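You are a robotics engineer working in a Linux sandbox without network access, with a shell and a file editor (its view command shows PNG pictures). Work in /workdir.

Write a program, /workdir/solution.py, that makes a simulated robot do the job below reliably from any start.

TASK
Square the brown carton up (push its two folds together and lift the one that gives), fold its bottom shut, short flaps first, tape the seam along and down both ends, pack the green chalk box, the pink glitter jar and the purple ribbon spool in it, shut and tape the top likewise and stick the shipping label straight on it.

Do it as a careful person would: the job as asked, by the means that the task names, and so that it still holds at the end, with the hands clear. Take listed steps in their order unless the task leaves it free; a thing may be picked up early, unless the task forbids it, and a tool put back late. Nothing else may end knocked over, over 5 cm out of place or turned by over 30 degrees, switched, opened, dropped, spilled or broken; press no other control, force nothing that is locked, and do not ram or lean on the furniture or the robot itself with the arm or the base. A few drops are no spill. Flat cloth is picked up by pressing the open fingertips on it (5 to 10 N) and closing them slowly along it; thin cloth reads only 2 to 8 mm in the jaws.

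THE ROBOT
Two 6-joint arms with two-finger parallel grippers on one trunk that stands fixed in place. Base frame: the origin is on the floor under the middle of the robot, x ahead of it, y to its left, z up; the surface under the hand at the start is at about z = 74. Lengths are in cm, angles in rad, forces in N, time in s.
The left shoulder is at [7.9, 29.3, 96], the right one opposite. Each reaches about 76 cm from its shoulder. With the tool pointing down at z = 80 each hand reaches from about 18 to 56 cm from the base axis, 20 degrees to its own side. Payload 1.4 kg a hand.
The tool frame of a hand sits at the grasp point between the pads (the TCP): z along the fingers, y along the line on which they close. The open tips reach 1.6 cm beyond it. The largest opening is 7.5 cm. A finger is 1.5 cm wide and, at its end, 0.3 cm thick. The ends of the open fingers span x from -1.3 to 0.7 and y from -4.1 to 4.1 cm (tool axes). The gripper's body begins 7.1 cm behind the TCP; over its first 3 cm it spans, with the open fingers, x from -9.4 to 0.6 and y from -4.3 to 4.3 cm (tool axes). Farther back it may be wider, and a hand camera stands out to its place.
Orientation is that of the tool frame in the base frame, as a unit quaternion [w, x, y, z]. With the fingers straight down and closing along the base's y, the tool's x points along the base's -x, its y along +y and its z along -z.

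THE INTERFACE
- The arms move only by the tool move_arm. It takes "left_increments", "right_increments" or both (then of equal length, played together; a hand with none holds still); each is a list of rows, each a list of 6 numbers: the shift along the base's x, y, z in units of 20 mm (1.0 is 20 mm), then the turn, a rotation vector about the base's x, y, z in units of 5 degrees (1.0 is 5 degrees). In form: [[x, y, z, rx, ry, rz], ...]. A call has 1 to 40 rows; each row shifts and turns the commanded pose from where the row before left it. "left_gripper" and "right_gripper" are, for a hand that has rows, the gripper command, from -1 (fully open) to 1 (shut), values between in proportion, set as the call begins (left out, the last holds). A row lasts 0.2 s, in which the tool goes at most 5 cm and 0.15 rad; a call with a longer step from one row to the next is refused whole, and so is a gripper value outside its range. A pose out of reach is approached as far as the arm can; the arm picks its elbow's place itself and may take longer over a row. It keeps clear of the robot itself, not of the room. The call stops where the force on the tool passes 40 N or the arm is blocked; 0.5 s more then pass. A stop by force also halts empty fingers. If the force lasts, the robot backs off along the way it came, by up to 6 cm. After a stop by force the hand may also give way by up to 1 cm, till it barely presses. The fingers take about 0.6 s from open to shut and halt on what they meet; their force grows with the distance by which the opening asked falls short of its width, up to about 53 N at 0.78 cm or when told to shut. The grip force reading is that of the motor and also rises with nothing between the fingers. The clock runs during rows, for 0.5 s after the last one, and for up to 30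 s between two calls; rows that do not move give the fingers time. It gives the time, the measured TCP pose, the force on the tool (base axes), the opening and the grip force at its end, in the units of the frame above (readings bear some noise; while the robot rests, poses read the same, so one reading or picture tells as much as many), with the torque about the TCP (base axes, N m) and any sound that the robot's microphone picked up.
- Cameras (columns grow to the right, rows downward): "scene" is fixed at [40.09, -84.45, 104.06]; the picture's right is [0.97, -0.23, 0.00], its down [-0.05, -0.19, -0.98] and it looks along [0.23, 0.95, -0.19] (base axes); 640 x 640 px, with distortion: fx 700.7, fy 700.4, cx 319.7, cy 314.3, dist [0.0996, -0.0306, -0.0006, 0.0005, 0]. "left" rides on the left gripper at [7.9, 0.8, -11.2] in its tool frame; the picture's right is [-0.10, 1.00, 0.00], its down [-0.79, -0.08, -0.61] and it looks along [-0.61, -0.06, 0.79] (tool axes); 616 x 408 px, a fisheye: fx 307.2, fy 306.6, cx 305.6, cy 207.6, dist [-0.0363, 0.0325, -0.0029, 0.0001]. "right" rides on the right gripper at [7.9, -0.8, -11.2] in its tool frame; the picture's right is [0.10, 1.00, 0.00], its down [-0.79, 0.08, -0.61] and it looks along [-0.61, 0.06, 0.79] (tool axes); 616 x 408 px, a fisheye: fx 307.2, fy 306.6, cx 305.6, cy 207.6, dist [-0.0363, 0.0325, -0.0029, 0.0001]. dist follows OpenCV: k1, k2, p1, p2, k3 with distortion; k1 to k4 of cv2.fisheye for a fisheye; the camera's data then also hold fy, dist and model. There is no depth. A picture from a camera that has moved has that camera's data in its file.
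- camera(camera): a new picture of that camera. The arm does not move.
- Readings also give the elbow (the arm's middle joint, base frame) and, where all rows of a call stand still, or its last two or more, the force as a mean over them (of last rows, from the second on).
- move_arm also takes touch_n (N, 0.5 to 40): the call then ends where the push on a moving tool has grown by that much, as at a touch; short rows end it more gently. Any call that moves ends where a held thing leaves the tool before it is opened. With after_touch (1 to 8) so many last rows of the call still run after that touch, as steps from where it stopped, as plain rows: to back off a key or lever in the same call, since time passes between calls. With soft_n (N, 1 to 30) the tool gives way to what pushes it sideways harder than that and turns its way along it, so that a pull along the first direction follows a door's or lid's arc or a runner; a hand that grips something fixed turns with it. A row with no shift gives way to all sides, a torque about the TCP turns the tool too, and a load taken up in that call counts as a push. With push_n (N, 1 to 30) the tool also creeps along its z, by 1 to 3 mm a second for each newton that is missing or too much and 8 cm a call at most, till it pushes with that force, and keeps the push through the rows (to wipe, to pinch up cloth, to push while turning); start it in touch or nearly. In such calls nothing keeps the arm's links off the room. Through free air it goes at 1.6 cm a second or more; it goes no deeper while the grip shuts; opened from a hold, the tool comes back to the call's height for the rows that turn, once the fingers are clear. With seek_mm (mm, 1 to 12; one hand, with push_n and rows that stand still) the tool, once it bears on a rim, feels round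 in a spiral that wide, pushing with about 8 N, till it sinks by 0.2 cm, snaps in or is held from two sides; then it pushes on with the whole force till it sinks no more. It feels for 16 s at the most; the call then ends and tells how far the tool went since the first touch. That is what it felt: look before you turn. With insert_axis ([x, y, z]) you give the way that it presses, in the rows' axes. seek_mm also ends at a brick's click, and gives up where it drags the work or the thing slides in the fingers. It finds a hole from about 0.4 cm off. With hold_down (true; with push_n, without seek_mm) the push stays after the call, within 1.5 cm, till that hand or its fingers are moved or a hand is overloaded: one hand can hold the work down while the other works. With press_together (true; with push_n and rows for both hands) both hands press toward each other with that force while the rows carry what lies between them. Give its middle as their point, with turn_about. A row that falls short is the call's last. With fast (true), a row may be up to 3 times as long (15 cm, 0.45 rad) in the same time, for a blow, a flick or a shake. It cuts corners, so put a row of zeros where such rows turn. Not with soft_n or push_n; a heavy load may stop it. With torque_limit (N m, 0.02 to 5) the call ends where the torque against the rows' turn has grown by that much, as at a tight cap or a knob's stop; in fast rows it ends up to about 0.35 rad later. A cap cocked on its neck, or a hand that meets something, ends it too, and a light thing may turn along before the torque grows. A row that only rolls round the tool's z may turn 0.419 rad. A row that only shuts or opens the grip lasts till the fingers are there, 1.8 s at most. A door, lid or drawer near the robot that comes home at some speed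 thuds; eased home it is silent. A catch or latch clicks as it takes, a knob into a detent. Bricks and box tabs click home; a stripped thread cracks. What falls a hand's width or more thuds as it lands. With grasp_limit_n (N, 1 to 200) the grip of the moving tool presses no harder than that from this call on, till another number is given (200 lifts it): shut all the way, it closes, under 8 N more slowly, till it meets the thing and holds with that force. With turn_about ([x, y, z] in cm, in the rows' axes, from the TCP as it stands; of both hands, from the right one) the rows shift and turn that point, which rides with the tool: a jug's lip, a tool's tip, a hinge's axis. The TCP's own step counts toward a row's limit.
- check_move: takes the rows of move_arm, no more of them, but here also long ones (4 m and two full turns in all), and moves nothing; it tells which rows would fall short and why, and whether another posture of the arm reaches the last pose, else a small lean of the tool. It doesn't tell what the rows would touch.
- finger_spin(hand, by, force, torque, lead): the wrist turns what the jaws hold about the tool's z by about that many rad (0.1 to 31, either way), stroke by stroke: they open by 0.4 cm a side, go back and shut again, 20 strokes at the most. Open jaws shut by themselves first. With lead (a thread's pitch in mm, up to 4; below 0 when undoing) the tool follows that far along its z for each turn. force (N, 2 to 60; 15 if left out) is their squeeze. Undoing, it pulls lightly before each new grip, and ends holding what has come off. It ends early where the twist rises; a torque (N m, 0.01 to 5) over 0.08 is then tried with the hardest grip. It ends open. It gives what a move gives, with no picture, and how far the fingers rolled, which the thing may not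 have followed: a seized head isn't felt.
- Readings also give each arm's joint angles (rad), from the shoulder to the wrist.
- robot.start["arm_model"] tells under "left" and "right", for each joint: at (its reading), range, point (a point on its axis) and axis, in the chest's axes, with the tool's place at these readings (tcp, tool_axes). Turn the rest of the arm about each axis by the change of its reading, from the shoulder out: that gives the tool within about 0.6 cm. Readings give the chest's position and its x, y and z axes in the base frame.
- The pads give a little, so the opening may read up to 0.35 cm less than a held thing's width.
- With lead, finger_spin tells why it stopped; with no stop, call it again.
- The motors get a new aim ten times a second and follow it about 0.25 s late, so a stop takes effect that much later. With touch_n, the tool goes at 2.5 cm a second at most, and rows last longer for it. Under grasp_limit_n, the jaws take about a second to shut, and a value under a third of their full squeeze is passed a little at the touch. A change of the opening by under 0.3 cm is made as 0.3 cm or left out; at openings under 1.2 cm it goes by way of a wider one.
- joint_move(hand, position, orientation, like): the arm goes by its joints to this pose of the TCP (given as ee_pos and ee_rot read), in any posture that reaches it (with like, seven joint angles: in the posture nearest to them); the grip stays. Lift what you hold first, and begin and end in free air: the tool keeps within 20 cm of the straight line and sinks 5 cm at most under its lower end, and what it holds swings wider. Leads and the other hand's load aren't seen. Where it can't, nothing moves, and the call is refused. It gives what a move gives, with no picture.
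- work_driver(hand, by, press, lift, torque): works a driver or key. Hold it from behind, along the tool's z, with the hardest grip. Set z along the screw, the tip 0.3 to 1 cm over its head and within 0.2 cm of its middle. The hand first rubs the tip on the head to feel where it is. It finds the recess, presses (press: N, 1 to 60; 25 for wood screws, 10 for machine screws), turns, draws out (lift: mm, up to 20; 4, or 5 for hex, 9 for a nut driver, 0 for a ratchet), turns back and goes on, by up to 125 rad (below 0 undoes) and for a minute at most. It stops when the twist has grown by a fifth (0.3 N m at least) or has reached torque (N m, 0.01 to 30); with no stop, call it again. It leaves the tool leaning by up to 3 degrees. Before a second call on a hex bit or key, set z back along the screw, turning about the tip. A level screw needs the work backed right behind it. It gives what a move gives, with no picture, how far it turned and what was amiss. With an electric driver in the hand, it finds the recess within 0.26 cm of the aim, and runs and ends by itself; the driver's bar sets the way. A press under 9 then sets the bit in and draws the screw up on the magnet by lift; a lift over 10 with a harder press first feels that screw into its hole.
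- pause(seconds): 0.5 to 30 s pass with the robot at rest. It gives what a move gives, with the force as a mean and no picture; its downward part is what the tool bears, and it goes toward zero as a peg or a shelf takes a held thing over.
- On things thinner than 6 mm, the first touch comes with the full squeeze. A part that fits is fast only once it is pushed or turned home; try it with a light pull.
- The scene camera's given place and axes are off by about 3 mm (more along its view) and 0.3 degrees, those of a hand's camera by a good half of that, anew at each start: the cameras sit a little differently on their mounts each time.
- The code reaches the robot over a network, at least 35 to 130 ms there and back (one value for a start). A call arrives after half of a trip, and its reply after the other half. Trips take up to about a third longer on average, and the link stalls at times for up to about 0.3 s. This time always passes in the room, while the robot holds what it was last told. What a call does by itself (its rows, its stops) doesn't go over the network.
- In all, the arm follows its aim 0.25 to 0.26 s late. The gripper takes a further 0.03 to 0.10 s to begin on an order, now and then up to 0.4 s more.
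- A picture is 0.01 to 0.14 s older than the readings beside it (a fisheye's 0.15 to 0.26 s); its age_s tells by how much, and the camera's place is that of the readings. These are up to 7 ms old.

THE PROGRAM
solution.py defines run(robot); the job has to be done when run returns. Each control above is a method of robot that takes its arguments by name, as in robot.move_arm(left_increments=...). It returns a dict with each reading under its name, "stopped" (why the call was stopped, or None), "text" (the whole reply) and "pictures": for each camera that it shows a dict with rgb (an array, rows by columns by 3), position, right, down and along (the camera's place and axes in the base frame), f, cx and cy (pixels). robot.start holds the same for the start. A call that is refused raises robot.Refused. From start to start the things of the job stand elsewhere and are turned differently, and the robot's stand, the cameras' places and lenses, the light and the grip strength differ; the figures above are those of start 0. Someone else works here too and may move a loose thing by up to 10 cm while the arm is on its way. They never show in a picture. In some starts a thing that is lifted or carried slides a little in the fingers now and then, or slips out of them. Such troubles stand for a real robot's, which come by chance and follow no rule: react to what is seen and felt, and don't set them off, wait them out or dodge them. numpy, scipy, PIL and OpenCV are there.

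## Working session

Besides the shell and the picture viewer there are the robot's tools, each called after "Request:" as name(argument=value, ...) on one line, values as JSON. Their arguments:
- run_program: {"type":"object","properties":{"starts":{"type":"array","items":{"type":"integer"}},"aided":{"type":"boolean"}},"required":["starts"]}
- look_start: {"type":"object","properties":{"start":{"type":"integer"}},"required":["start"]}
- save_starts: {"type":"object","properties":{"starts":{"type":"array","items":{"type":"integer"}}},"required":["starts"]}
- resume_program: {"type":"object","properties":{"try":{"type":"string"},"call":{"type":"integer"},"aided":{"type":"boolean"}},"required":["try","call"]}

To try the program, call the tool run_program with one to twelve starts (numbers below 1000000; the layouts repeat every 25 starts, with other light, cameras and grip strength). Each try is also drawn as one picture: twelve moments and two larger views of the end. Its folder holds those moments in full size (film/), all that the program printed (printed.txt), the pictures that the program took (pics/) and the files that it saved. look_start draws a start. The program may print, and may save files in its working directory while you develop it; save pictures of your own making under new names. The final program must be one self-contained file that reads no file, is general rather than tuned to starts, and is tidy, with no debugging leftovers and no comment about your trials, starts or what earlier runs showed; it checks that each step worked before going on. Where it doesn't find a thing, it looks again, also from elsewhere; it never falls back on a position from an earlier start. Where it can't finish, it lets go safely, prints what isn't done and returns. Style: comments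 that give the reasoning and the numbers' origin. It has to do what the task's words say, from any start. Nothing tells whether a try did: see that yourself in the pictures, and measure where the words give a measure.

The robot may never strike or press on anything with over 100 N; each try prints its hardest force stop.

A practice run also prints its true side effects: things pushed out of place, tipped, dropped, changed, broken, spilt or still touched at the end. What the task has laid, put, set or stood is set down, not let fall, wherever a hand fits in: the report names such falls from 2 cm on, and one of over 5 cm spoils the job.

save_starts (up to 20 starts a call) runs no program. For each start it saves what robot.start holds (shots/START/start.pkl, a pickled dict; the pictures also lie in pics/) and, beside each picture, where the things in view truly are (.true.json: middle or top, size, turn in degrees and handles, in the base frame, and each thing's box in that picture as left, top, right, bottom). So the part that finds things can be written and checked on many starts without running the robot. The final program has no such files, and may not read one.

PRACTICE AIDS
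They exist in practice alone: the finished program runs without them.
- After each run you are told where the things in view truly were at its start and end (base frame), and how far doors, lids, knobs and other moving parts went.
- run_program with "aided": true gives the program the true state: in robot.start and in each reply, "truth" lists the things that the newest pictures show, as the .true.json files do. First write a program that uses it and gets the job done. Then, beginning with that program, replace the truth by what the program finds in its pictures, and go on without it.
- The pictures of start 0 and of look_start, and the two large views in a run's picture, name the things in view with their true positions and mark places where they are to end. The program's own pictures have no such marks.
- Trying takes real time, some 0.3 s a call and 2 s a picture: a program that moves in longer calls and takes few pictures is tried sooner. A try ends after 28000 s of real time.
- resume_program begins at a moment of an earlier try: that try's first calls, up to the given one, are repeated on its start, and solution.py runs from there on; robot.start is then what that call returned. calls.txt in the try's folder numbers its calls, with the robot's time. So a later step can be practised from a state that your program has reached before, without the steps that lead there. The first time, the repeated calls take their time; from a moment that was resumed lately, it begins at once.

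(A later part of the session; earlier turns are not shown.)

```bash
cd /workdir && cat src/75_label.py
```

```text
# ---------------------------------------------------------------- the label

LABEL_Y = 3.4  # beside the seam, as on the leaflet
PINCH, DROOP = 3.2, 25  # from the label's middle to where it is held, and the degrees by which it then hangs down
SLANTS = 0, 15, -15, 30, -30, 38, 45, -45, 52, -60


def label_grip(slant):
    """The left hand, in the frame of the point where it pinches the label flat, slant degrees off the label's length."""
    return tip_at(np.zeros(3), rot(Y, 15) @ rot(Z, slant) @ axes(X, y=Z))


def pinched(x, y, z):
    """That point over the carton, the label hanging toward the right end."""
    return Pose((x, y, z), rot(Z, 180))


def thumb(x, z):
    return tip_at(vec(x, LABEL_Y, z), aslant(150, 30), EDGE)


def label_at(views, carton, pinch, droop):
    """How far the label is from where it should be, if it is meant to reach out from the frame pinch and to
    droop so many degrees: a pose in that frame, or None if it is not there. In the arms' shadow it is as
    grey as the table, so only that part of it counts which is seen against the carton."""
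    def model(x, y, yaw):
        return [((pinch @ Pose((x, y, 0), rot(Z, yaw) @ rot(Y, droop)))(LABEL * (1, 1, 0) + PINCH * X), "paper")]

    for view in views:
        outline = cv2.convexHull(view.project(carton.middle()(cuboid(0.4 - HALF, HALF - 0.4))).astype(np.int32))
        within = cv2.fillConvexPoly(np.zeros_like(view.hidden), outline, 1) > view.hidden
        view.tints["paper"] = within * np.clip(3 - 16 * np.linalg.norm(view.chroma, axis=2), -1, 1).astype(np.float32)
    (x, y, yaw), quality = fit(patches_of(views, pinch(PINCH * X), 9), model, [np.zeros(3)], vec(1, 1, 8))
    note("  label seen", x, y, yaw, quality)  # DEV
    return Pose((x, y, 0), rot(Z, yaw)) if quality > 0.6 and np.hypot(x, y) < 4 else None


def peeling_way(feeder, slant):
    """The left hand before the label, round it, and as it draws it off."""
    tool = feeder @ Pose((-PINCH, 0, 7.5)) @ label_grip(slant)
    return [tool + -5 * tool.R[:, 2], tool] + [tool + feeder.R @ by for by in (vec(-4, 0, 1.5), vec(-9, 0, 5.5))]


def peelings(rig):
    """For each slant, the ease of taking the label but for the carton, and the balls that the arm takes up."""
    for slant in SLANTS:
        way = peeling_way(rig.things["feeder"], slant)
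        if min(rig.margin("left", pose) for pose in way) > 0:
            yield (slant, ease(rig, "left", way, 2.5, [*rig.room, "other arm"]),
                   np.vstack([arm_balls("left", inverse("left", pose)[0], hand_balls(2.5)) for pose in way]))


def best_peeling(rig, options, place):
    """The ease and the slant of the best of them beside the carton at place, on which the same grip
    must lay the label; of equals, the straightest."""
    laying = place @ pinched(PINCH, LABEL_Y, 2 * HALF[2] + 4)
    return max(((min(0.8, score, to_block(swept, place + HALF[2] * Z, HALF) / 2, 4 * rig.margin("left", laying @ label_grip(slant))), slant)
                for slant, score, swept in options), key=lambda option: option[0], default=(-9, 0))


def take_label(rig, carton):
    """Pinches the end that stands out over the feeder's peeling edge, and draws the label off."""
    park(rig, "right")
    feeder = find(rig, "feeder", "left")
    slant = best_peeling(rig, peelings(rig), carton.place)[1]
    before, around, *off = peeling_way(feeder, slant)
    travel(rig, "left", before, gap=3.8)
    rig.settle("left")
    rig.go("left", around, speed=0.8, rest=2)
    rig.settle("left", within=0.4)
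    rig.grip("left", 0)
    st(rig, f'label {slant}', 'left'); showlabel(rig, rig.things["feeder"])  # DEV
    arm = rig.arms["left"]
    arm.holds = "label", label_grip(slant)
    arm.held = placed(label_grip(slant).inv(), np.array([(2.5, 0, -1, 3.5), (5.5, 0, -3, 3.5)]))
    rig.go("left", *off, speed=0.5)


def dab(rig, top, x):
    """Presses the label down with the right hand's fingertips: wiping would drag the carton along."""
    travel(rig, "right", eased(rig, "right", top @ thumb(x, 3)), gap=3.0)
    rig.go("right", top @ thumb(x, 0), speed=0.6)
    rig.play({"right": [top @ thumb(x, 0)] * 3}, pushes={"right": -6 * Z}, rest=2)


def end_dab(rig):
    rig.play({"right": [rig.aim("right")] * 2}, pushes={"right": NO_PUSH})
    rise(rig, "right", 3, speed=0.7)


def lay_label(rig, carton):
    """Lays the label's hanging end on the carton, pins it with the right hand and lets go of the other end."""
    top, arm = carton.top(), rig.arms["left"]
    grip = arm.holds[1]

    def at(x, z):
        return top @ pinched(x, LABEL_Y - 0.3, z)

    travel(rig, "left", at(2.8, 7) @ grip)
    rig.settle("left")
    confirm(rig, carton)
    views = islice(outlooks(rig, "right", top(vec(-1, LABEL_Y, 4)), (26, 33), (20, 40), ["carton"]), 3)
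    off = next(filter(None, (label_at([view], carton, rig.where("left") @ grip.inv(), DROOP) for view in views)), None)
    showlabel(rig, top)  # DEV
    if not off:
        arm.empty()
        raise Trouble("the label is not in the fingers")
    if not alike(off, Pose(), 0.8, 3):  # more than the measure's own error
        grip = off.inv() @ grip
        rig.go("left", at(2.8, 7) @ grip, speed=0.5)
    confirm(rig, carton)
    rig.go("left", at(2.8, 3.5) @ grip, at(3.1, 1.2) @ grip, speed=0.45, rest=2)
    showlabel(rig, top)  # DEV
    arm.empty()
    carton.labelled = True
    dab(rig, top, -3.5)
    rig.grip("left", 1.5)
    rig.go("left", at(8, 2) @ grip, speed=0.5)
    end_dab(rig)
    park(rig, "left")


def press_label(rig, carton):
    for x in (0, 3.5):
        dab(rig, carton.top(), x)
        end_dab(rig)
    showlabel(rig, carton.top())  # DEV
    views = see_carton(rig, carton)
    off = label_at(views, carton, carton.top() @ pinched(PINCH, LABEL_Y, 0), 0)
    if not off:
        carton.labelled = False
        raise Trouble("the label is not on the carton")
    if not alike(off, Pose(), 3, 7):
        print("The label sticks, but not straight.")
```

```bash
cd /workdir && cat src/90_main.py
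```

```text
# ---------------------------------------------------------------- the job
# Each step looks at what is there and does what is still missing, so it can be taken again.

class Job:
    def __init__(self, rig):
        self.rig, self.carton = rig, None

    def look_round(self):
        survey(self.rig)

    def make_room(self):
        rig = self.rig
        self.works, working = zip(*(choose_work(rig, sealed) for sealed in (False, True)))
        self.packing, packing = choose_packing(rig, self.works)
        self.swept = np.vstack([*working, packing])
        self.squaring, squaring = choose_squaring(rig, self.works[0], self.swept)
        everything = np.vstack([self.swept, squaring, dots(rig.room["flat carton"])])
        # The nearest things first: they may bar the way to the others.
        for name in sorted(ITEMS, key=lambda name: np.hypot(*(rig.things[name].p[:2] - (6, 30)))):
            clear_item(rig, name, everything, self.packing, 2)
        # The gun is turned on the table for the working grip; at once if it is in the way anyhow.
        grip = carry_grip(rig, rig.things["gun"])
        self.stage, _ = choose("lay the gun", gun_places(rig, self.swept, (grip, WORK_GRIP)))
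        if to_block(squaring, *rig.room["gun"]) < 1.5:
            both = [option for option in gun_places(rig, everything, (grip, WORK_GRIP)) if option[0] > 0.85]
            grips = [other for other in CARRY_GRIPS if other is grip or min(rig.margin("right", place @ other) for place in (rig.things["gun"], self.stage)) > 0.15]
            aside, _ = choose("lay the gun aside", both or [option for grip in grips for option in gun_places(rig, everything, [grip])])
            self.stage = aside if both else self.stage
            move_gun(rig, aside)

    def square(self):
        rig = self.rig
        if "flat carton" in rig.room:
            for _ in range(8):
                now = measure_flat(rig)
                if alike(now, self.squaring, 0.8, 3) or alike(now, self.squaring, 2.2, 7) and judge(rig, *squaring_needs(now))[0] > 0.4:
                    break
                drag_flat(rig, self.squaring)
            else:
                raise Trouble("the flat carton does not slide into place")
            self.carton = square_up(rig)
        see_carton(rig, self.carton)

    def stand(self):
        rig, carton = self.rig, self.carton
        if carton.lying:
            # All the way from the work place to the packing place is clear.
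            stand_up(rig, carton, [self.works[0].toward(self.packing, t) for t in (0, 0.33, 0.67, 1)])
            see_carton(rig, carton)
        if carton.lying:
            raise Trouble("the carton still lies")

    def bring(self, place, cm, degrees):
        """Carries the open carton to place; each try may leave it a little more off."""
        for slack in (1, 1, 1.3, 1.6, 2):
            if alike(self.carton.place, place, slack * cm, slack * degrees):
                return
            carry_carton(self.rig, self.carton, place)
            see_carton(self.rig, self.carton)
        raise Trouble("the carton does not come to stand where it should")

    def fold(self):
        rig, carton = self.rig, self.carton
        for _ in range(7):
            if carton.flaps[2:].max() < 20:
                self.bring(self.works[carton.sealed], 1.8, 4)
            if carton.flaps[:2].min() < 60:
                fold_short(rig, carton)
            elif carton.flaps[2:].min() < 30:  # the open fingers reach over the edge of one that leans so far
                crease_long(rig, carton, -1 if carton.flaps[3] < 30 else 1)
            else:
                return
            see_carton(rig, carton)
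        raise Trouble("the flaps do not stay folded")

    def tape(self):
        rig, carton = self.rig, self.carton
        self.fold()  # a failed try may have bent a flap back
        park(rig, "left")
        move_gun(rig, self.stage)
        take_gun(rig, lambda gun: WORK_GRIP)
        tape_seam(rig, carton)
        lay_gun(rig, self.stage)
        views = see_carton(rig, carton)
        dump_views(f'tape{int(carton.sealed)}.pkl', views, carton=carton)  # DEV
        if carton.flaps[2:].min() < 70:
            raise Trouble("the tape does not hold the flaps")
        check_tape(views, carton)
        carton.flaps[:], carton.taped = 90, True

    def turn_over(self):
        rig, carton = self.rig, self.carton
        halfway = self.works[0] @ Pose(-3 * Y)  # it lies 3 cm beyond the work place, so as to end there
        for _ in range(5):
            if carton.sealed and not carton.lying:
                return
            if carton.lying and not alike(carton.place, halfway, 5, 15):  # both hands cannot get at it there
                self.stand()
            else:
                quarter_turn(rig, carton, self.works[0] if carton.lying else halfway)
                see_carton(rig, carton)
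        raise Trouble("the carton does not turn over")

    def pack(self):
        rig, carton = self.rig, self.carton
        for name in ITEMS:
            # A thing that has slipped from the fingers over the carton's opening is in it, too.
            if name in rig.room and (np.abs(carton.place.inv()(rig.things[name].p))[:2] > HALF[:2] - 2).any():
                self.bring(self.packing, 2.5, 8)
                if handiest(rig, "left", name, rig.things[name], MOVING_LEANS)[0] < 0.6:  # the carton bars the way to it
                    self.bring(self.works[1], 2.5, 8)
                    clear_item(rig, name, self.swept, self.packing, 2)
                    self.bring(self.packing, 2.5, 8)
                clear_item(rig, name, dots(rig.room["carton"]), carton.place, 3)
                pack_item(rig, name, carton)
                see_carton(rig, carton)
            rig.room.pop(name, None)

    def label(self):
        rig, carton = self.rig, self.carton
        if not carton.labelled:
            if not rig.arms["left"].holds:
                take_label(rig, carton)
            lay_label(rig, carton)
        press_label(rig, carton)

    def tidy(self):
        rig = self.rig
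        park(rig, "left")
        if "gun" in rig.homes:
            home = dots(block_at("gun", rig.homes["gun"]))
            if any(to_block(home, *block) < 0 for name, block in rig.room.items() if "carton" in name):
                raise Trouble("the carton is in the gun's place")
            move_gun(rig, rig.homes["gun"])
        park(rig, "right")

    def let_go(self):
        """After trouble: frees the hands, puts back what they carry and takes them out of the way."""
        rig = self.rig
        back_off(rig)
        for side, arm in rig.arms.items():
            name = arm.holds and arm.holds[0]
            if name == "gun" and abs(rig.gap(side) - HANDLE) < 0.4:
                lay_gun(rig, rig.things[name])
            elif name in ITEMS and holding(rig, side, name):
                set_down(rig, side, rig.things[name])
            elif name and name != "label":
                # It has slipped out, and is looked for from under the hand on.
                fallen = rig.where(side) @ arm.holds[1].inv()
                put(rig, name, flat(*numbers_of(fallen)))
                arm.empty()
        for side in SIDES:
            park(rig, side)


STEPS = [("find the things", Job.look_round), ("make room", Job.make_room), ("square the carton", Job.square),
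         ("stand it up", Job.stand), ("fold its bottom", Job.fold), ("tape its bottom", Job.tape),
         ("turn it over", Job.turn_over), ("pack it", Job.pack), ("fold its top", Job.fold), ("tape its top", Job.tape),
         ("stick the label on", Job.label), ("put the gun back", Job.tidy)]


def take_step(job, what, step):
    """Tries a step up to four times, letting go and looking at the carton anew after each failure."""
    troubles = Trouble, job.rig.robot.Refused
    for attempt in range(4):
        try:
            if attempt and job.carton:
                see_carton(job.rig, job.carton)
            step(job)
            step_note(job, what)  # DEV
            return True
        except troubles as trouble:
            print(f"Could not {what}: {trouble}")
            trouble_note(trouble)  # DEV
        for _ in range(3):
            with suppress(*troubles):
                job.let_go()
                break
    return False


def work(job, steps):
    """Takes the steps till one fails; the last, which tidies up, in any case."""
    *steps, last = steps
    while steps and take_step(job, *steps[0]):
        del steps[0]
    if not take_step(job, *last):
        steps.append(last)
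    print("Not done: " + ", ".join(what for what, _ in steps) if steps else "The carton is packed, taped and labelled.")


def run(robot):
    work(Job(Rig(robot)), STEPS)
```

```bash
cd /workdir && cat src/80_plan.py
```

```text
# ---------------------------------------------------------------- where to work
# Each stage needs both arms in certain poses round the carton. Its place is chosen so that these
# are in easy reach and clear of the feeder and the leaflet; loose things in the way are moved.

STAYING = "feeder", "label", "leaflet"


def dots(block):
    """A block as points, for measuring its distance from other blocks."""
    pose, half = block
    points = np.array(list(product(*[np.linspace(-h, h, int(h / 2) + 2) for h in half])))
    return np.column_stack([pose(points), np.zeros(len(points))])


def on_table(rig, points):
    """How far the outermost of the points is inside the table's edges."""
    return (TABLE_HALF - np.abs(rig.things["table"].inv()(points)[:, :2])).min()


def judge(rig, tools, solids):
    """For tools (side, pose, the hand's balls) and solid blocks: how well they fit in, as for ease
    but less a little for each loose thing in the way, and the balls that they take up."""
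    margin = 10 * min(rig.margin(side, pose) for side, pose, _ in tools)
    if margin < 0:
        return margin - 9, None
    arms = np.vstack([arm_balls(side, inverse(side, pose)[0], hand)[:-4] for side, pose, hand in tools])
    swept = np.vstack([arms, *map(dots, solids)])
    room = min(to_block(swept, *rig.room[name]) for name in STAYING)
    room = min(from_trunk(arms), max(room, (room + 1) / 2))  # a thing may be grazed; the robot refuses to graze itself
    crowd = sum(to_block(swept, *rig.room[name]) < 1.5 for name in ("gun", *ITEMS) if name in rig.room)
    return min(margin, room / 2, 1.2) - 0.08 * crowd, swept


def choose(what, options):
    """options: (score, balls, place). The best place and its balls."""
    score, swept, place = max(options, key=lambda option: option[0], default=(0, None, None))
    if swept is None:
        raise Trouble(f"there is no room to {what}")
    note("  place to", what, numbers_of(place), score)  # DEV
    return place, swept


def work_needs(place, sealed):
    """What shutting the bottom and turning the carton over takes, or, once that is sealed, the top and the label."""
    hand, carton = hand_balls(4), Carton(place)
    carton.lying, carton.sealed = False, sealed
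    lid, with_gun = carton.lid(), np.vstack([hand, placed(WORK_GRIP.inv(), GUN_BALLS)])
    left = [*(long_flap_tool(g, angle) for g in (1, -1) for angle in (0, 76)), BRACE, holding_tool(0, 34), holding_tool(7.5, 34)]
    tools = [("left", lid @ pose, hand) for pose in left]
    tools += [(side, lid @ short_flap_tool(side, angle), hand) for side in SIDES for angle in (0, OVERBEND)]
    tools += [("right", lid @ gun_tool(*at), with_gun) for at in ((-15, TAIL, -10), (-AT_WALL, 1, -10), (AT_WALL, TAIL, 55), (15, 3, 27))]
    if sealed:
        tools += [("left", lid @ pinched(x, LABEL_Y, 1) @ label_grip(0), hand) for x in (3, 8)]
        tools += [("right", lid @ thumb(x, 0), hand) for x in (-3.5, 3.5)]
    else:
        for carton.lying in (False, True):
            tools += [(side, pose @ pivot_grip(side, carton.lying, out), hand) for side in SIDES for pose in turning_way(carton, place)[::3] for out in (0, 3)]
    return tools, [(place + 9 * Z, vec(HALF[0], HALF[1] if sealed else 12, 9))]


def choose_work(rig, sealed):
    """The seam points at the left arm, at about 137 degrees: only then do gun and left hand pass each other."""
    options, peeling, best = [], list(peelings(rig)), vec(50, -14.5) if sealed else vec(46.5, -13)
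    for dx, dy, yaw in product(np.arange(-4, 4.1, 1), np.arange(-6, 6.1, 1.5), (134, 137, 140)):
        place = flat(*best + (dx, dy), yaw)
        score, swept = judge(rig, *work_needs(place, sealed))
        if sealed:
            score -= 0.6 * max(0, 0.6 - best_peeling(rig, peeling, place)[0])
        overhang = max(0, 0.5 - on_table(rig, place(cuboid(-HALF, HALF))))
        options.append((score - 0.3 * overhang - 0.03 * np.hypot(dx, dy) - 0.02 * abs(yaw - 137), swept, place))
    return choose("fold and tape", options)


def open_block(place):
    """The block that the carton takes up with its bottom shut and its top open."""
    return place + 8.7 * Z, vec(*HALF[:2], 8.7)


def choose_packing(rig, works):
    options, hand = [], hand_balls(6)
    for x, y, yaw in product(range(36, 52, 2), range(-12, 5, 2), range(30, 80, 10)):
        place = flat(x, y, yaw)
        tools = [("left", place @ pose + h * Z, hand) for pose in PACKED.values() for h in (0, 11)]
        if min(rig.margin(*tool[:2]) for tool in tools) > 0:
            way = [work.toward(place, t) for work in works for t in (0.33, 0.67, 1)]
            tools += [("right", max((pose @ grip for grip in flap_grips(HALF[2] + CREASE)[::5]), key=lambda tool: rig.margin("right", tool)), hand)
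                      for pose in way[:4]]
            score, swept = judge(rig, tools, map(open_block, way[:5]))
            overhang = max(0, 2.5 - on_table(rig, place(cuboid(-HALF, HALF) / 2)))
            options.append((score - 0.3 * overhang - 0.01 * np.hypot(x - 42, y + 4) - 0.003 * abs(yaw - 50), swept, place))
    return choose("pack", options)


def squaring_needs(place):
    tools = [("left", place @ fold_tool("left", FOLD + out, up), hand_balls(0)) for out, up in ((0, 0), (0.9, -0.5), (0.9, 3.5), (4, 1), (8, 10))]
    tools += [("right", place @ fold_tool("right", -FOLD - 0.9, up), hand_balls(1)) for up in (-0.5, 3.5)]
    tools += [("right", place @ rising_fold(angle), hand_balls(3)) for angle in (45, 90, 125)]
    return tools, [block_at("flat carton", place), (place @ Pose((12, 0, 11)), vec(14, 12.1, 3.5))]


def free_spots(rig, swept, blocks):
    """Places for a thing to pack, clear of swept and the blocks. The table's near left corner
    comes first: there may be little room."""
    corner = rig.things["table"]((6 - TABLE_HALF[0], TABLE_HALF[1] - 6, 0))
    for x, y in sorted(product(range(24, 62, 2), range(-24, 46, 2)), key=lambda at: np.hypot(at[0] - max(corner[0], 32), at[1] - min(corner[1], 32))):
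        spot = vec(x, y, TABLE + 1.5, 2.6)[None]
        if on_table(rig, spot[:, :3]) > 4 and min(to_block(spot, *block) for block in blocks) > 3 and (swept is None or to_balls(swept, spot) > 2):
            yield x, y


def choose_squaring(rig, work, needed):
    """The raised fold must be on the robot's right; the less the carton has to be slid, the better."""
    now, options = rig.things["flat carton"], []
    for place in [now] + [flat(*n) for n in product(range(42, 56, 3), range(-31, -6, 3), (numbers_of(now)[2], *range(70, 126, 11)))]:
        tools, solids = squaring_needs(place)
        if on_table(rig, place(np.array([X, -X]) * (FOLD + 1))) > 2 and place.R[1, 0] > 0.8:
            score, swept = judge(rig, tools, solids + [block_at("flat carton", pose) for pose in sliding_way(now, place)[1:-1]])
            if swept is not None and place is not now:  # sliding may end a little off
                score = min(score, 0.6 + min(judge(rig, *squaring_needs(place + 1.5 * off))[0] for off in (X, -X, Y, -Y)))
            # The robot may take an arm for blocked once a joint yields by some 0.2 rad.
            strain = max(np.abs(torques(side, inverse(side, pose)[0], 16 * place.R[:, 0], TIP) / STIFFNESS)[:4].max() for side, pose, _ in tools[::5])
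            score -= 5 * max(0, strain - 0.14)
            shift, turn = np.linalg.norm(place.p - now.p), np.linalg.norm(log(place.R @ now.R.T))
            options.append((score - 0.01 * shift - 0.1 * turn - 0.1 * (shift > 1) - 0.1 * (turn > 0.01), swept, place))
    # Of these the best from which the carton can be stood up, and which leaves the things room (15 spots each).
    fit_for = []
    for score, swept, place in sorted(options, key=lambda option: -option[0]):
        if swept is None or score < max([option[0] for option in fit_for], default=-9):
            break
        way = standing_way(rig, Carton(place @ Pose(SQUARED * X)), work)
        if way:
            stand_score, more = judge(rig, [(way[0], pose, hand_balls(6)) for pose in way[1][::4]], [])
            swept = swept if more is None else np.vstack([swept, more])
            room = sum(y > -10 for _, y in free_spots(rig, np.vstack([swept, needed]), [rig.room[name] for name in STAYING]))
            fit_for.append((score + min(0, stand_score - 0.5) + 0.03 * min(0, room - 50), swept, place))
    return choose("square the carton", fit_for)


def gun_places(rig, swept, grips):
    """Options, as for choose, to lay the gun clear of swept where it can be taken in those grips."""
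    for x, y, yaw in product(range(38, 75, 3), range(-70, -39, 3), range(-24, 100, 12)):
        place = flat(x, y, yaw) @ Pose(-BLOCKS["gun"][0].p * (1, 1, 0))
        score, more = judge(rig, [("right", place @ grip + h * Z, hand_balls(6)) for grip in grips for h in (0, 5)], [block_at("gun", place)])
        if more is not None:
            # It lies on its side plate; the handle may stand out over the table's edge.
            support = on_table(rig, place(np.array([(0, 0, 0), (-10.5, 11.7, 0), (-16, 3.4, 0)]))) / 4
            score = min(score, to_block(swept, *block_at("gun", place)) / 2, support)
            yield score - 0.005 * np.linalg.norm(place.p - rig.things["gun"].p), more, place


def clear_item(rig, name, swept, packing, needed):
    """Moves a thing till its place has the best grade to be had, which must be the needed one at least:
    1 if the left hand reaches it, 2 if it is also clear of swept, 3 if it can be packed from there
    while the carton stands at packing."""
    def grade(pose, least=0):
        clear, later = to_block(swept, *block_at(name, pose)) > 1.5, copy(rig)
        later.room = {**rig.room, "carton": open_block(packing)}
        if clear and handiest(later, "left", name, pose, PACKING_LEANS)[0] > 0.6:
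            return 3
        return 1 + clear if least <= 1 + clear and handiest(rig, "left", name, pose, MOVING_LEANS)[0] > 0.3 else 0

    def places(side, grip, least):
        others = [block for other, block in rig.room.items() if other != name]
        for spot, yaw in product(free_spots(rig, swept if least > 1 else None, others), range(0, 360, 20)):
            pose = flat(*spot, yaw)
            if (grip_ease(rig, side, name, pose @ grip) > 0.6 and grade(plain(name, pose), least) >= least
                    and min(to_block(dots(block_at(name, pose)), *block) for block in others) > 2):
                yield pose

    def better(side, grip):
        return next((place for least in range(3, grade(rig.things[name]), -1) for place in places(side, grip, least)), None)

    for _ in range(4):
        side = "left" if grade(rig.things[name]) else "right"
        if not better(side, handiest(rig, side, name, rig.things[name], MOVING_LEANS)[1]):
            break
        grip = take_item(rig, side, name, MOVING_LEANS)
        place = better(side, grip) or rig.things[name]
        note("  moves", name, side, numbers_of(rig.things[name]), numbers_of(place), grade(place))  # DEV
        set_down(rig, side, place)
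    if grade(rig.things[name]) < needed:
        raise Trouble(f"found no place for the {name}")
```

```bash
cd /workdir && grep -n -A12 "===== 1 " runs/109_start156/log.txt | cut -c1-200 | head -30; echo ......; sed -n '/===== 8/,$p' runs/109_start156/log.txt | grep -v "^  *!!" | cut -c1-190 | head -90
```

```text
11:===== 1 make room
12-  place to fold and tape [ 46.5 -13.  137. ] 1.04
13-  place to fold and tape [ 50. -16. 137.] 1.16
14-  place to pack [36. -4. 50.] 0.98
15-  stand 26 90 left [135, 1]
16-  place to square the carton [ 45. -25.  81.] 0.68
17-  CPU 39 33.03 MB 429
18-  hover 41 ribbon spool [1.2 0.2 0. ] 0.65
19-      err 0.9 0.5 
20-  hover 47 ribbon spool [-0.1 -0.1  0. ] 0.55
21-      err 0.7 0.5 
22-#48 ribbon spool l tip 39.3 14.1 75.0 lag -0.2 0.0 -0.2 (0 0 0) F (1 -2 1) g 4.96
23-    ribbon spool in box 36.2 0.7 13.5 tilt 0 in hand -0.9 -0.5 0.9
......
===== 8 fold its top
  confirm [-0.1 -0.4  0.5] 0.9 0.9
  #503 SEE 49.7 -16.2 136.3 S sh -1 (0 0 0 0) q 0.95 | err -0.0 0.2 -0.1 -0 wall 89.1 B 90,90,90,- T 0,0,0,1
  confirm [-0.  -0.1 -0. ] 0.97 0.97
#507 astride l tip 41.9 -9.2 90.8 lag -0.1 -0.0 -0.2 (0 0 0) F (0 0 1) g 6.08
#507 astride r tip 57.5 -23.5 89.4 lag -0.0 -0.1 -0.2 (0 0 0) F (-4 0 -1) g 5.95
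  #509 9 behind ['0.2 0.0', '0.4 0.0'] X ['0.0 0.0', '0.0 0.0']  l(7 r5.2 y0.1) r(7 r5.0 y0.2) box 49.6 -16.4 79.2 yaw 136 z (0 0 10) wall 89.1 B 90,90,90,- T 8,9,0,1
  #510 17 behind ['0.2 0.0', '0.5 0.1'] X ['0.0 0.1', '0.0 0.1']  l(14 r5.2 y0.1) r(14 r5.0 y0.3) box 49.6 -16.4 79.2 yaw 136 z (0 0 10) wall 89.1 B 90,90,90,- T 15,16,0,1
  #511 26 behind ['0.4 0.1', '0.4 -0.0'] X ['0.0 0.1', '0.0 0.1']  l(23 r5.0 y0.1) r(24 r5.0 y0.3) box 49.6 -16.4 79.2 yaw 136 z (0 0 10) wall 89.1 B 90,90,90,- T 24,26,0,1
  #512 35 behind ['0.3 0.0', '0.4 0.1'] X ['0.0 0.2', '0.0 0.2']  l(33 r5.1 y0.1) r(31 r5.0 y0.2) box 49.6 -16.4 79.2 yaw 136 z (0 0 10) wall 89.1 B 90,90,90,- T 34,34,0,1
  #513 45 behind ['0.2 -0.2', '0.4 -0.1'] X ['0.0 -0.0', '0.0 0.1']  l(45 r5.2 y0.2) r(44 r5.0 y0.2) box 49.6 -16.4 79.2 yaw 136 z (0 0 10) wall 89.1 B 90,90,90,- T 46,48,0,1
  #514 58 behind ['0.4 0.1', '0.5 0.4'] X ['0.0 0.1', '0.0 0.5']  l(54 r5.1 y0.1) r(51 r4.9 y0.2) box 49.6 -16.5 79.2 yaw 136 z (0 0 10) wall 89.1 B 90,90,90,- T 56,54,0,1
  #515 75 behind ['0.1 0.5', '0.7 -0.1'] X ['0.0 0.7', '0.3 0.4']  l(67 r5.4 y0.4) r(73 r4.7 y0.1) box 49.7 -16.8 79.2 yaw 138 z (0 0 10) wall 89.1 B 90,90,90,- T 69,77,0,-1
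  #516 105 behind ['0.0 -0.8', '0.8 -0.4'] X ['0.0 -0.2', '0.6 -0.1']  l(111 r5.4 y0.1) r(107 r4.6 y0.2) box 49.7 -16.8 79.2 yaw 138 z (0 0 10) wall 89.1 B 90,90,90,- T 122,110,0,-2
  #517 138 behind ['0.2 0.2', '0.7 -0.5'] X ['0.0 0.0', '0.8 -0.7']  l(134 r5.2 y0.1) r(141 r4.7 y0.2) box 49.7 -16.8 79.2 yaw 138 z (0 0 10) wall 89.1 B 90,90,90,- T 146,142,0,-2
  #525 SEE 49.5 -16.6 139.9 S sh 0 (90 90 0 0) q 0.93 | err 0.1 0.2 -0.1 -1 wall 89.1 B -,90,90,- T 88,86,0,-2
  confirm [-0.  -0.1 -0.7] 0.95 0.95
#530 shut l tip 48.3 -6.2 89.1 lag -0.1 0.1 -0.3 (0 0 0) F (-3 2 0) g 0.26
  #533  box 49.6 -16.9 79.2 yaw 141 z (0 0 10) wall 89.1 B -,90,90,- T 89,89,78,-1
  #541 SEE 49.8 -16.8 141.0 S sh 1 (90 90 0 45) q 0.95 | err 0.2 0.3 -0.1 -0 wall 89.1 B -,-,-,90 T 88,86,43,-1
  confirm [ 0.  -0.1  0.2] 0.95 0.94
#546 shut l tip 39.2 -17.7 89.3 lag -0.2 -0.0 -0.1 (0 0 0) F (-2 3 0) g 0.26
  #549  box 49.5 -16.8 79.2 yaw 141 z (0 0 10) wall 89.1 B -,-,-,90 T 88,89,43,74
  #557 SEE 49.8 -16.6 142.2 S sh 1 (90 90 40 45) q 0.95 | err 0.2 0.2 -0.1 -0 wall 89.1 B -,-,-,- T 88,87,43,40
CKPT 9 557 1112.7
===== 9 tape its top
  sees gun [ 64.9 -51.   35.2] 0.72 2
  hover 564 gun [ 0.2 -0.1  0.5] 0.72
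      err 0.5 0.3 yaw -0.3
  hover 570 gun [-0.2 -0.4 -1.5] 0.66
      err 0.4 0.3 yaw -1.8
#571 gun r tip 47.9 -59.1 75.1 lag 0.1 0.1 0.2 (0 0 0) F (-2 1 3) g 2.18
    gun centre off -0.7 0.2 -0.1 yaw 35.0 tilt 1
  grip [ 0.4  0.1  0.9 -0.4] 91 0.42
  confirm [ 0.  -0.1  0.2] 0.97 0.96
#580 down 30 l tip 45.0 -13.3 85.3 lag -0.0 -0.4 0.4 (-1 0 0) F (-1 2 14) g 3.9
  #580  box 49.5 -16.7 79.2 yaw 142 z (0 0 10) wall 89.1 B -,-,-,- T 90,90,90,90
#581 -12.4 -4.1 -10.0 0.0 0.0 at -12.2 0.4 -5.1 box 0.2 0.2  B -,-,-,- T 90
    gun centre off -0.6 -0.2 0.6 yaw 127.0 tilt 93
#585 -11.5 -4.1 -10.0 0.0 0.0 at -11.4 0.3 -4.2 box 0.2 0.2  B -,-,-,- T 90
#586 -11.5 -4.1 -10.0 5.0 0.0 at -11.6 0.5 -4.4 box 0.2 0.2 rip B -,-,-,- T 90
#587 -11.5 -1.4 -10.0 5.0 0.0 at -11.5 0.4 -1.4 box 0.2 0.2 rip B -,-,-,- T 90
#588 -11.5 -0.8 -10.0 2.8 0.0 at -11.0 0.1 -0.2 box 0.2 0.2  B -,-,-,- T 90
#589 -11.5 -0.4 -10.0 2.8 0.0 at -10.6 0.1 0.1 box 0.2 0.2  B -,-,-,- T 90
#590 -11.5 0.0 -10.0 2.8 0.0 at -10.5 0.1 0.3 box 0.2 0.2  B -,-,-,- T 90
#591 -11.5 0.4 -10.0 2.8 0.0 at -8.8 0.6 0.8 box 0.2 0.2  B -,-,-,- T 90
#592 -8.4 1.2 -10.0 0.3 5.5 at -8.2 0.5 1.0 box 0.2 0.2 rip B -,-,-,- T 90
#593 -4.0 1.2 -10.0 0.3 5.5 at -4.7 0.2 1.0 box 0.2 0.2 rip B -,-,-,- T 90
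  ERR 599 left [-0.006, 0.089, 0.031, 0.128] roll
#599 2.0 1.2 20.0 0.3 5.5 at 2.3 0.4 1.1 box 0.2 0.2 rip, rip, rip, rip B -,-,-,- T 90
  ERR 600 left [-0.006, 0.089, 0.03, 0.132] roll
#600 8.5 1.2 55.0 0.3 5.5 at 8.5 0.2 1.0 box 0.2 0.2 rip, rip, rip, rip B -,-,-,- T 90
  ERR 601 left [-0.006, 0.089, 0.03, 0.132] roll
#601 9.2 1.2 55.0 0.3 4.5 at 9.3 0.2 0.9 box 0.2 0.2  B -,-,-,- T 90
  ERR 602 left [-0.006, 0.089, 0.03, 0.132] roll
#602 9.7 1.2 55.0 0.3 4.5 at 9.8 0.2 0.9 box 0.2 0.2  B -,-,-,- T 90
  ERR 603 left [-0.005, 0.088, 0.031, 0.131] roll
#603 10.2 1.2 55.0 0.3 4.5 at 11.6 1.0 -1.5 box 0.2 0.2  B -,-,-,- T 90
  ERR 604 left [-0.002, 0.091, 0.033, 0.153] roll
#604 11.5 -1.5 55.0 -3.0 0.5 at 11.5 0.7 -2.2 box 0.2 0.2  B -,-,-,- T 90
  ERR 605 left [-0.0, 0.091, 0.042, 0.142] roll
#605 11.5 -1.6 55.0 -5.0 0.0 at 11.1 0.7 -1.8 box -0.2 0.1 rip B -,-,-,- T 90
  ERR 606 left [-0.003, 0.093, 0.037, 0.148] roll
#606 11.5 -4.1 55.0 -5.0 0.0 at 11.1 0.2 -3.6 box -0.2 0.1 rip B -,-,-,- T 90
  ERR 607 left [-0.006, 0.089, 0.03, 0.133] roll
#607 11.5 -4.1 27.0 -3.5 0.0 at 11.9 -0.3 -3.9 box -0.3 0.1 snap B -,-,-,- T 90
  ERR 608 left [-0.006, 0.082, 0.018, 0.127] roll
#608 11.5 -4.1 27.0 0.0 0.0 at 12.0 0.2 -4.1 box -0.3 0.1  B -,-,-,- T 90
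  ERR 609 left [-0.006, 0.081, 0.02, 0.125] roll
#609 14.5 -4.1 27.0 0.0 0.0 at 14.7 0.2 -4.0 box -0.3 0.1  B -,-,-,- T 90
    gun centre off 0.1 0.2 0.6 yaw 36.0 tilt 2
      err -0.5 -0.1 yaw -1.0
      err -0.5 -0.1 yaw -1.0
  #626 SEE 50.1 -16.9 142.3 S sh -2 (90 90 90 90) q 0.96 | err 0.2 0.1 -0.1 1 wall 89.1 B -,-,-,90 T 90,90,90,90
  tape 1.0
  tape None
  tape None
CKPT 10 626 1250.7
===== 10 stick the label on
  sees feeder [ 49.   20.9 -16.4] 0.73 2
#638 label 45 l tip 46.1 21.9 81.6 lag 0.2 0.2 0.1 (-1 -2 1) F (-2 0 1) g 0.38
  #638 label -1.0 -0.2 8.2 yaw -0.58 13 [81.5, 82.9]
  catch up 640 left True [ 1.4  3.1 -4.8] [9.4 4.  3.2]
  STOP 641 row 2 (row 2: the arm is stretched; short by 1.1 cm and 0.035 rad)
TROUBLE row 2 (row 2: the arm is stretched; short by 1.1 cm and 0.035 rad) ['lay_label:travel(rig, "left", at(2.8, 7) @ grip)', 'travel:return rig.catch_up(side)', 'catch_up:self.play({side:
  STOP 643 stopped in row 3 (left hand): the arm was blocked (hand on something outside); the commanded pose is now the measured one
  STOP 644 row 3 (row 3: joint 3 at its end (1 is at the shoulder); short by 0.8 cm and 0.017 rad)
  STOP 645 row 1 (row 1: joint 3 at its end (1 is at the shoulder); short by 0.6 cm and 0.0 rad)
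  STOP 646 row 4 (row 4: joint 3 at its end (1 is at the shoulder); short by 0.6 cm and 0.035 rad)
  STOP 647 stopped in row 4 (left hand): the arm was blocked (forearm on the robot's body); the commanded pose is now the measured one
```

```bash
cd /workdir && sed -n '636,652p' runs/109_start156/calls.txt | cut -c1-260; ls runs/109_start156/ runs/109_start156/film; cat src/15_room.py
```

```text
636 1273.1 s move_arm
637 1274.1 s move_arm
638 1275.5 s move_arm
639 1280.5 s move_arm
640 1285.5 s move_arm
641 1286.5 s move_arm
642 1287.5 s move_arm
643 1289.4 s move_arm
644 1290.7 s move_arm
645 1291.6 s move_arm
646 1293.1 s move_arm
647 1294.9 s move_arm
648 1295.8 s move_arm
649 1296.7 s move_arm
650 1298.8 s move_arm
651 1300.0 s move_arm
652 1301.3 s move_arm
runs/109_start156/:
calls.txt
ckpt_1.pkl
ckpt_10.pkl
ckpt_2.pkl
ckpt_3.pkl
ckpt_4.pkl
ckpt_5.pkl
ckpt_6.pkl
ckpt_7.pkl
ckpt_8.pkl
ckpt_9.pkl
film
film.png
log.txt
pics
printed.txt
see_197.pkl
see_212.pkl
see_235.pkl
see_251.pkl
see_267.pkl
see_359.pkl
see_374.pkl
see_389.pkl
see_402.pkl
see_427.pkl
see_465.pkl
see_490.pkl
see_503.pkl
see_525.pkl
see_541.pkl
see_557.pkl
see_626.pkl
see_660.pkl
see_668.pkl
see_677.pkl
see_687.pkl
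see_692.pkl
see_697.pkl
solution.py
survey.pkl
tape0.pkl
tape1.pkl

runs/109_start156/film:
00_0s.png
01_72s.png
02_276s.png
03_434s.png
04_617s.png
05_793s.png
06_938s.png
07_1082s.png
08_1158s.png
09_1318s.png
10_1385s.png
11_1399s.png


# ---------------------------------------------------------------- keeping clear
# Arms are clouds of balls (x, y, z, radius), measured on pictures of one hand taken by the
# other; everything else is a block: a pose and half sizes.

PALM_BALLS = np.array([(x, y, -7.4, 1.9) for x in (-0.8, -4.3, -7.8) for y in (-2.9, 0, 2.9)]
                      + [(-4.4, 0, z, 3.1) for z in (-10.5, -13.5, -16.5)]
                      + [(-7.5, 0, -10, 2.0), (1, 0, -12.5, 1), (3.5, 0, -12.5, 1), (6, 0, -12.5, 1), (8.7, 0, -12.2, 2.0)])
FINGER_BALLS = np.array([(0.2, 0.1, 1.1, 0.5), (-0.8, 0.1, 1.1, 0.5), (-0.1, 0.3, -0.3, 0.85), (-1.5, 0.3, -0.3, 0.85),
                         (-0.4, 0.7, -2.2, 1.2), (-2.6, 0.7, -2.2, 1.2), (-0.6, 1.2, -5, 1.5), (-3, 1.2, -4.7, 1.5),
                         (-5.6, 1.2, -5.3, 1.5), (-8.1, 1.2, -6, 1.5)])
# The slab that carries both arms, with the margin that the robot keeps from it, their turrets and the table.
FIXED = {"stand": (Pose((2, 0, 86.5)), vec(12.7, 42, 3.5)), "table": (Pose((60, 0, TABLE - 20)), vec(40, 99, 20)),
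         **{side + " turret": (Pose((7, 30 * g, 95)), vec(7, 7, 7)) for side, g in SIDES.items()}}


def hand_balls(gap):
    finger = FINGER_BALLS + (0, gap / 2, 0, 0)
    return np.vstack([finger, finger * (1, -1, 1, 1), PALM_BALLS])


def placed(pose, balls):
    return np.column_stack([pose(balls[:, :3]), balls[:, 3]])


def arm_balls(side, q, hand):
    """The hand's balls (tool frame), placed, then 4 of the wrist, 6 of the forearm and 4 of the upper
    arm. These are fitted to where check_move says that the arms would meet."""
    pose, (_, shoulder, elbow, wrist, hub, _), directions = chain(side, q)
    motor, end = hub + 6 * SIDES[side] * directions[4], wrist + 2 * unit(np.cross(wrist - elbow, directions[2]))
    links = np.vstack([motor, np.linspace(hub, wrist, 3), np.linspace(end, elbow, 7)[1:], np.linspace(elbow, shoulder, 6)[1:-1]])
    return np.vstack([placed(pose, hand), np.column_stack([links, [3.7, 3.8, 4.4, 5.2] + [3.8] * 10])])


def to_block(balls, pose, half):
    beyond = np.abs((balls[:, :3] - pose.p) @ pose.R) - half
    return (np.linalg.norm(np.maximum(beyond, 0), axis=1) + np.minimum(beyond.max(1), 0) - balls[:, 3]).min()


def to_balls(a, b):
    return (cdist(a[:, :3], b[:, :3]) - a[:, 3:] - b[:, 3]).min()


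def from_trunk(balls):
    return min(to_block(balls, *block) for name, block in FIXED.items() if name != "table")


def clearances(rig, side, gap=None, ignore=()):
    """A function of the joint angles: the distances from that arm to the other and to each block."""
    def balls(side, gap):
        return np.vstack([hand_balls(max(rig.gap(side), gap or 0)), rig.arms[side].held])

    other = OTHER[side]
    hand, there = balls(side, gap), arm_balls(other, inverse(other, rig.aim(other))[0], balls(other, 0))
    blocks = [block for name, block in {**FIXED, **rig.room}.items() if name not in ignore]
    if "other arm" in ignore:
        there = there[-1:]

    def distances(q):
        here = arm_balls(side, q, hand)
        # The wrist stays well ahead of the turret's axis and of the robot: else the posture flips.
        wrist = here[len(hand) + 1:len(hand) + 4, :2] - (6, 30 * SIDES[side])
        ahead = min((wrist @ (np.cos(q[0]), -SIDES[side] * np.sin(q[0]))).min() - 9, wrist[0, 0])
        arms = min(to_balls(here, there), to_balls(here[:len(hand)], here[-4:])) - 1
        return np.array([ahead, arms] + [to_block(here[:-4], *block) for block in blocks])

    return distances


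def route(distances, first, last, raised, berth):
    """Joint angles to pass on a free way: straight, else over the top by way of the raised
    postures (one list for each end), else where two random trees meet."""
    # An end that is nearer to something than berth sets its own bound.
    least = np.minimum(berth, np.minimum(distances(first), distances(last)) - 0.2)

    def free(a, b):
        parts = np.linspace(0, 1, int(np.abs(b - a).max() / 0.05) + 2)[1:]
        return all((distances(a + (b - a) * t) >= least).all() for t in np.r_[parts[::-4], parts])

    trees = [[[end]] + [[end, q] for q in ups if free(end, q)] for end, ups in zip((first, last), raised)]
    ways = sorted((a + b[::-1] for a in trees[0] for b in trees[1]), key=lambda way: np.abs(np.diff(way, axis=0)).sum())
    for way in ways:
        if all(free(a, b) for a, b in zip(way, way[1:])):
            return way[1:]
    random = np.random.default_rng(0)
    for k in range(2000):
        mine, others = trees[k % 2], trees[1 - k % 2]
        branch = mine[random.integers(len(mine))]
        q = branch[-1] + random.normal(0, (0.15, 0.2, 0.2, 0.25, 0.25, 0.25)) + 0.15 * (others[0][0] - branch[-1])
        q = np.clip(q, LOW + 0.12, HIGH - 0.12)
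        if q[2] < FORE_BEND + 0.3 or not free(branch[-1], q):
            continue
        mine.append(branch + [q])
        near = min(others, key=lambda b: np.abs(b[-1] - q).max())
        if free(q, near[-1]):
            way = (mine[-1] + near[::-1])[::1 if k % 2 == 0 else -1]
            kept, i = [], 0
            while i < len(way) - 1:
                i = next(j for j in range(len(way) - 1, i, -1) if j == i + 1 or free(way[i], way[j]))
                kept.append(way[i])
            return kept
    raise NoWay("found no free way for an arm")


def eased(rig, side, pose):
    """pose, leaning toward the shoulder as far as the wrist needs: high up it cannot point down."""
    across = np.cross(pose.p - (6, 30 * SIDES[side], 0), Z)
    leans = (pose.turned(rot(across, angle), pose.p) for angle in range(0, 60, 2))
    return next((lean for lean in leans if rig.margin(side, lean) > 0.08), pose)


def ease(rig, side, poses, gap=7.5, ignore=()):
    """How comfortably an arm takes all these poses: the least of its distance from things (cm)
    and its joints' margin (tenths of a rad)."""
    least = 10 * min(rig.margin(side, pose) for pose in poses)
    if least > 0:
        distances = clearances(rig, side, gap, ignore)
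        least = min(least, *(distances(inverse(side, pose)[0]).min() for pose in poses))
    return least


def rise(rig, side, by, **options):
    rig.go(side, *[eased(rig, side, rig.aim(side) + h * Z) for h in np.linspace(0, by, int(by / 3) + 2)[1:]], **options)


def travel(rig, side, pose, gap=None, rest=0, speed=3.2):
    """Takes one hand to pose through free air."""
    def raised(pose):
        q = inverse(side, pose)[0]
        ups = [inverse(side, pose + rise * Z) for rise in (4, 8, 14, 20)]
        return [up for up, margin in ups if margin > 0.1] + [q - (0, tilt, 0, 0, 0, 0) for tilt in (0.25, 0.5)]

    here, other = rig.aim(side), rig.arms[OTHER[side]]
    if other.aim is other.outlook and clearances(rig, side, gap)(inverse(side, pose)[0])[1] < 2:
        park(rig, other.side)
    rig.arms[side].trim = np.zeros(6)  # it held for the last posture only
    # 2 cm covers the lag of the soft arms. If the robot finds that too near to itself, a wider way is taken.
    for berth in (2.0, 4.0, 6.0):
        path = [here]
        for q in route(clearances(rig, side, gap), inverse(side, here)[0], inverse(side, pose)[0], (raised(here), raised(pose)), berth):
            path += rig.swing(side, forward(side, q), speed=speed, start=path[-1])
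        try:
            rig.play({side: path[1:]}, {side: gap}, rest=rest)
            return rig.catch_up(side)
        except Halted as why:
            if "would meet" not in str(why):
                raise
            reached = np.argmin([np.abs(inverse(side, step)[0] - rig.arms[side].read).max() for step in path])
            rig.play({side: path[:max(1, reached)][::-1]})
    raise NoWay("an arm would meet the robot")


def back_off(rig):
    """Ends all pushing and takes the hands out of touch; what they carry stays held."""
    def stepped(side, pose):
        with suppress(Halted):
            if rig.margin(side, pose) > 0.03:
                rig.go(side, pose, speed=1)
                if np.linalg.norm(rig.lag(side)) < 2:
                    return True
                rig.go(side, rig.where(side))  # it is caught; pulling on would only wind the arm up
        return False

    for arm in rig.arms.values():
        arm.aim, arm.push, arm.trim = arm.where(), NO_PUSH, np.zeros(6)
    with suppress(Halted):
        rig.play({side: [rig.aim(side)] * 2 for side in SIDES})
    for side, arm in rig.arms.items():
        if not arm.holds and clearances(rig, side)(arm.read)[2:].min() < 1.5:
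            with suppress(Halted):
                rig.grip(side, rig.gap(side) + 3, grasp_limit_n=200)
            stepped(side, arm.aim + -3 * arm.aim.R[:, 2])
    ways = {side: [way for way in product((-1, 0, 1), (-1, 0, 1), (0, 1)) if any(way)] for side in SIDES}
    for _, side in product(range(7), SIDES):
        if clearances(rig, side)(rig.arms[side].read)[1:].min() < 1.5:
            # Straight up, unless another way leads farther off the robot itself.
            from_robot = clearances(rig, side, ignore=("table", *rig.room))
            steps = {way: eased(rig, side, rig.aim(side) + 3 * unit(way)) for way in ways[side]}
            way = max(steps, key=lambda way: min(3, from_robot(inverse(side, steps[way])[0])[1:].min()) + unit(way)[2])
            if not stepped(side, steps[way]):
                ways[side].remove(way)
```

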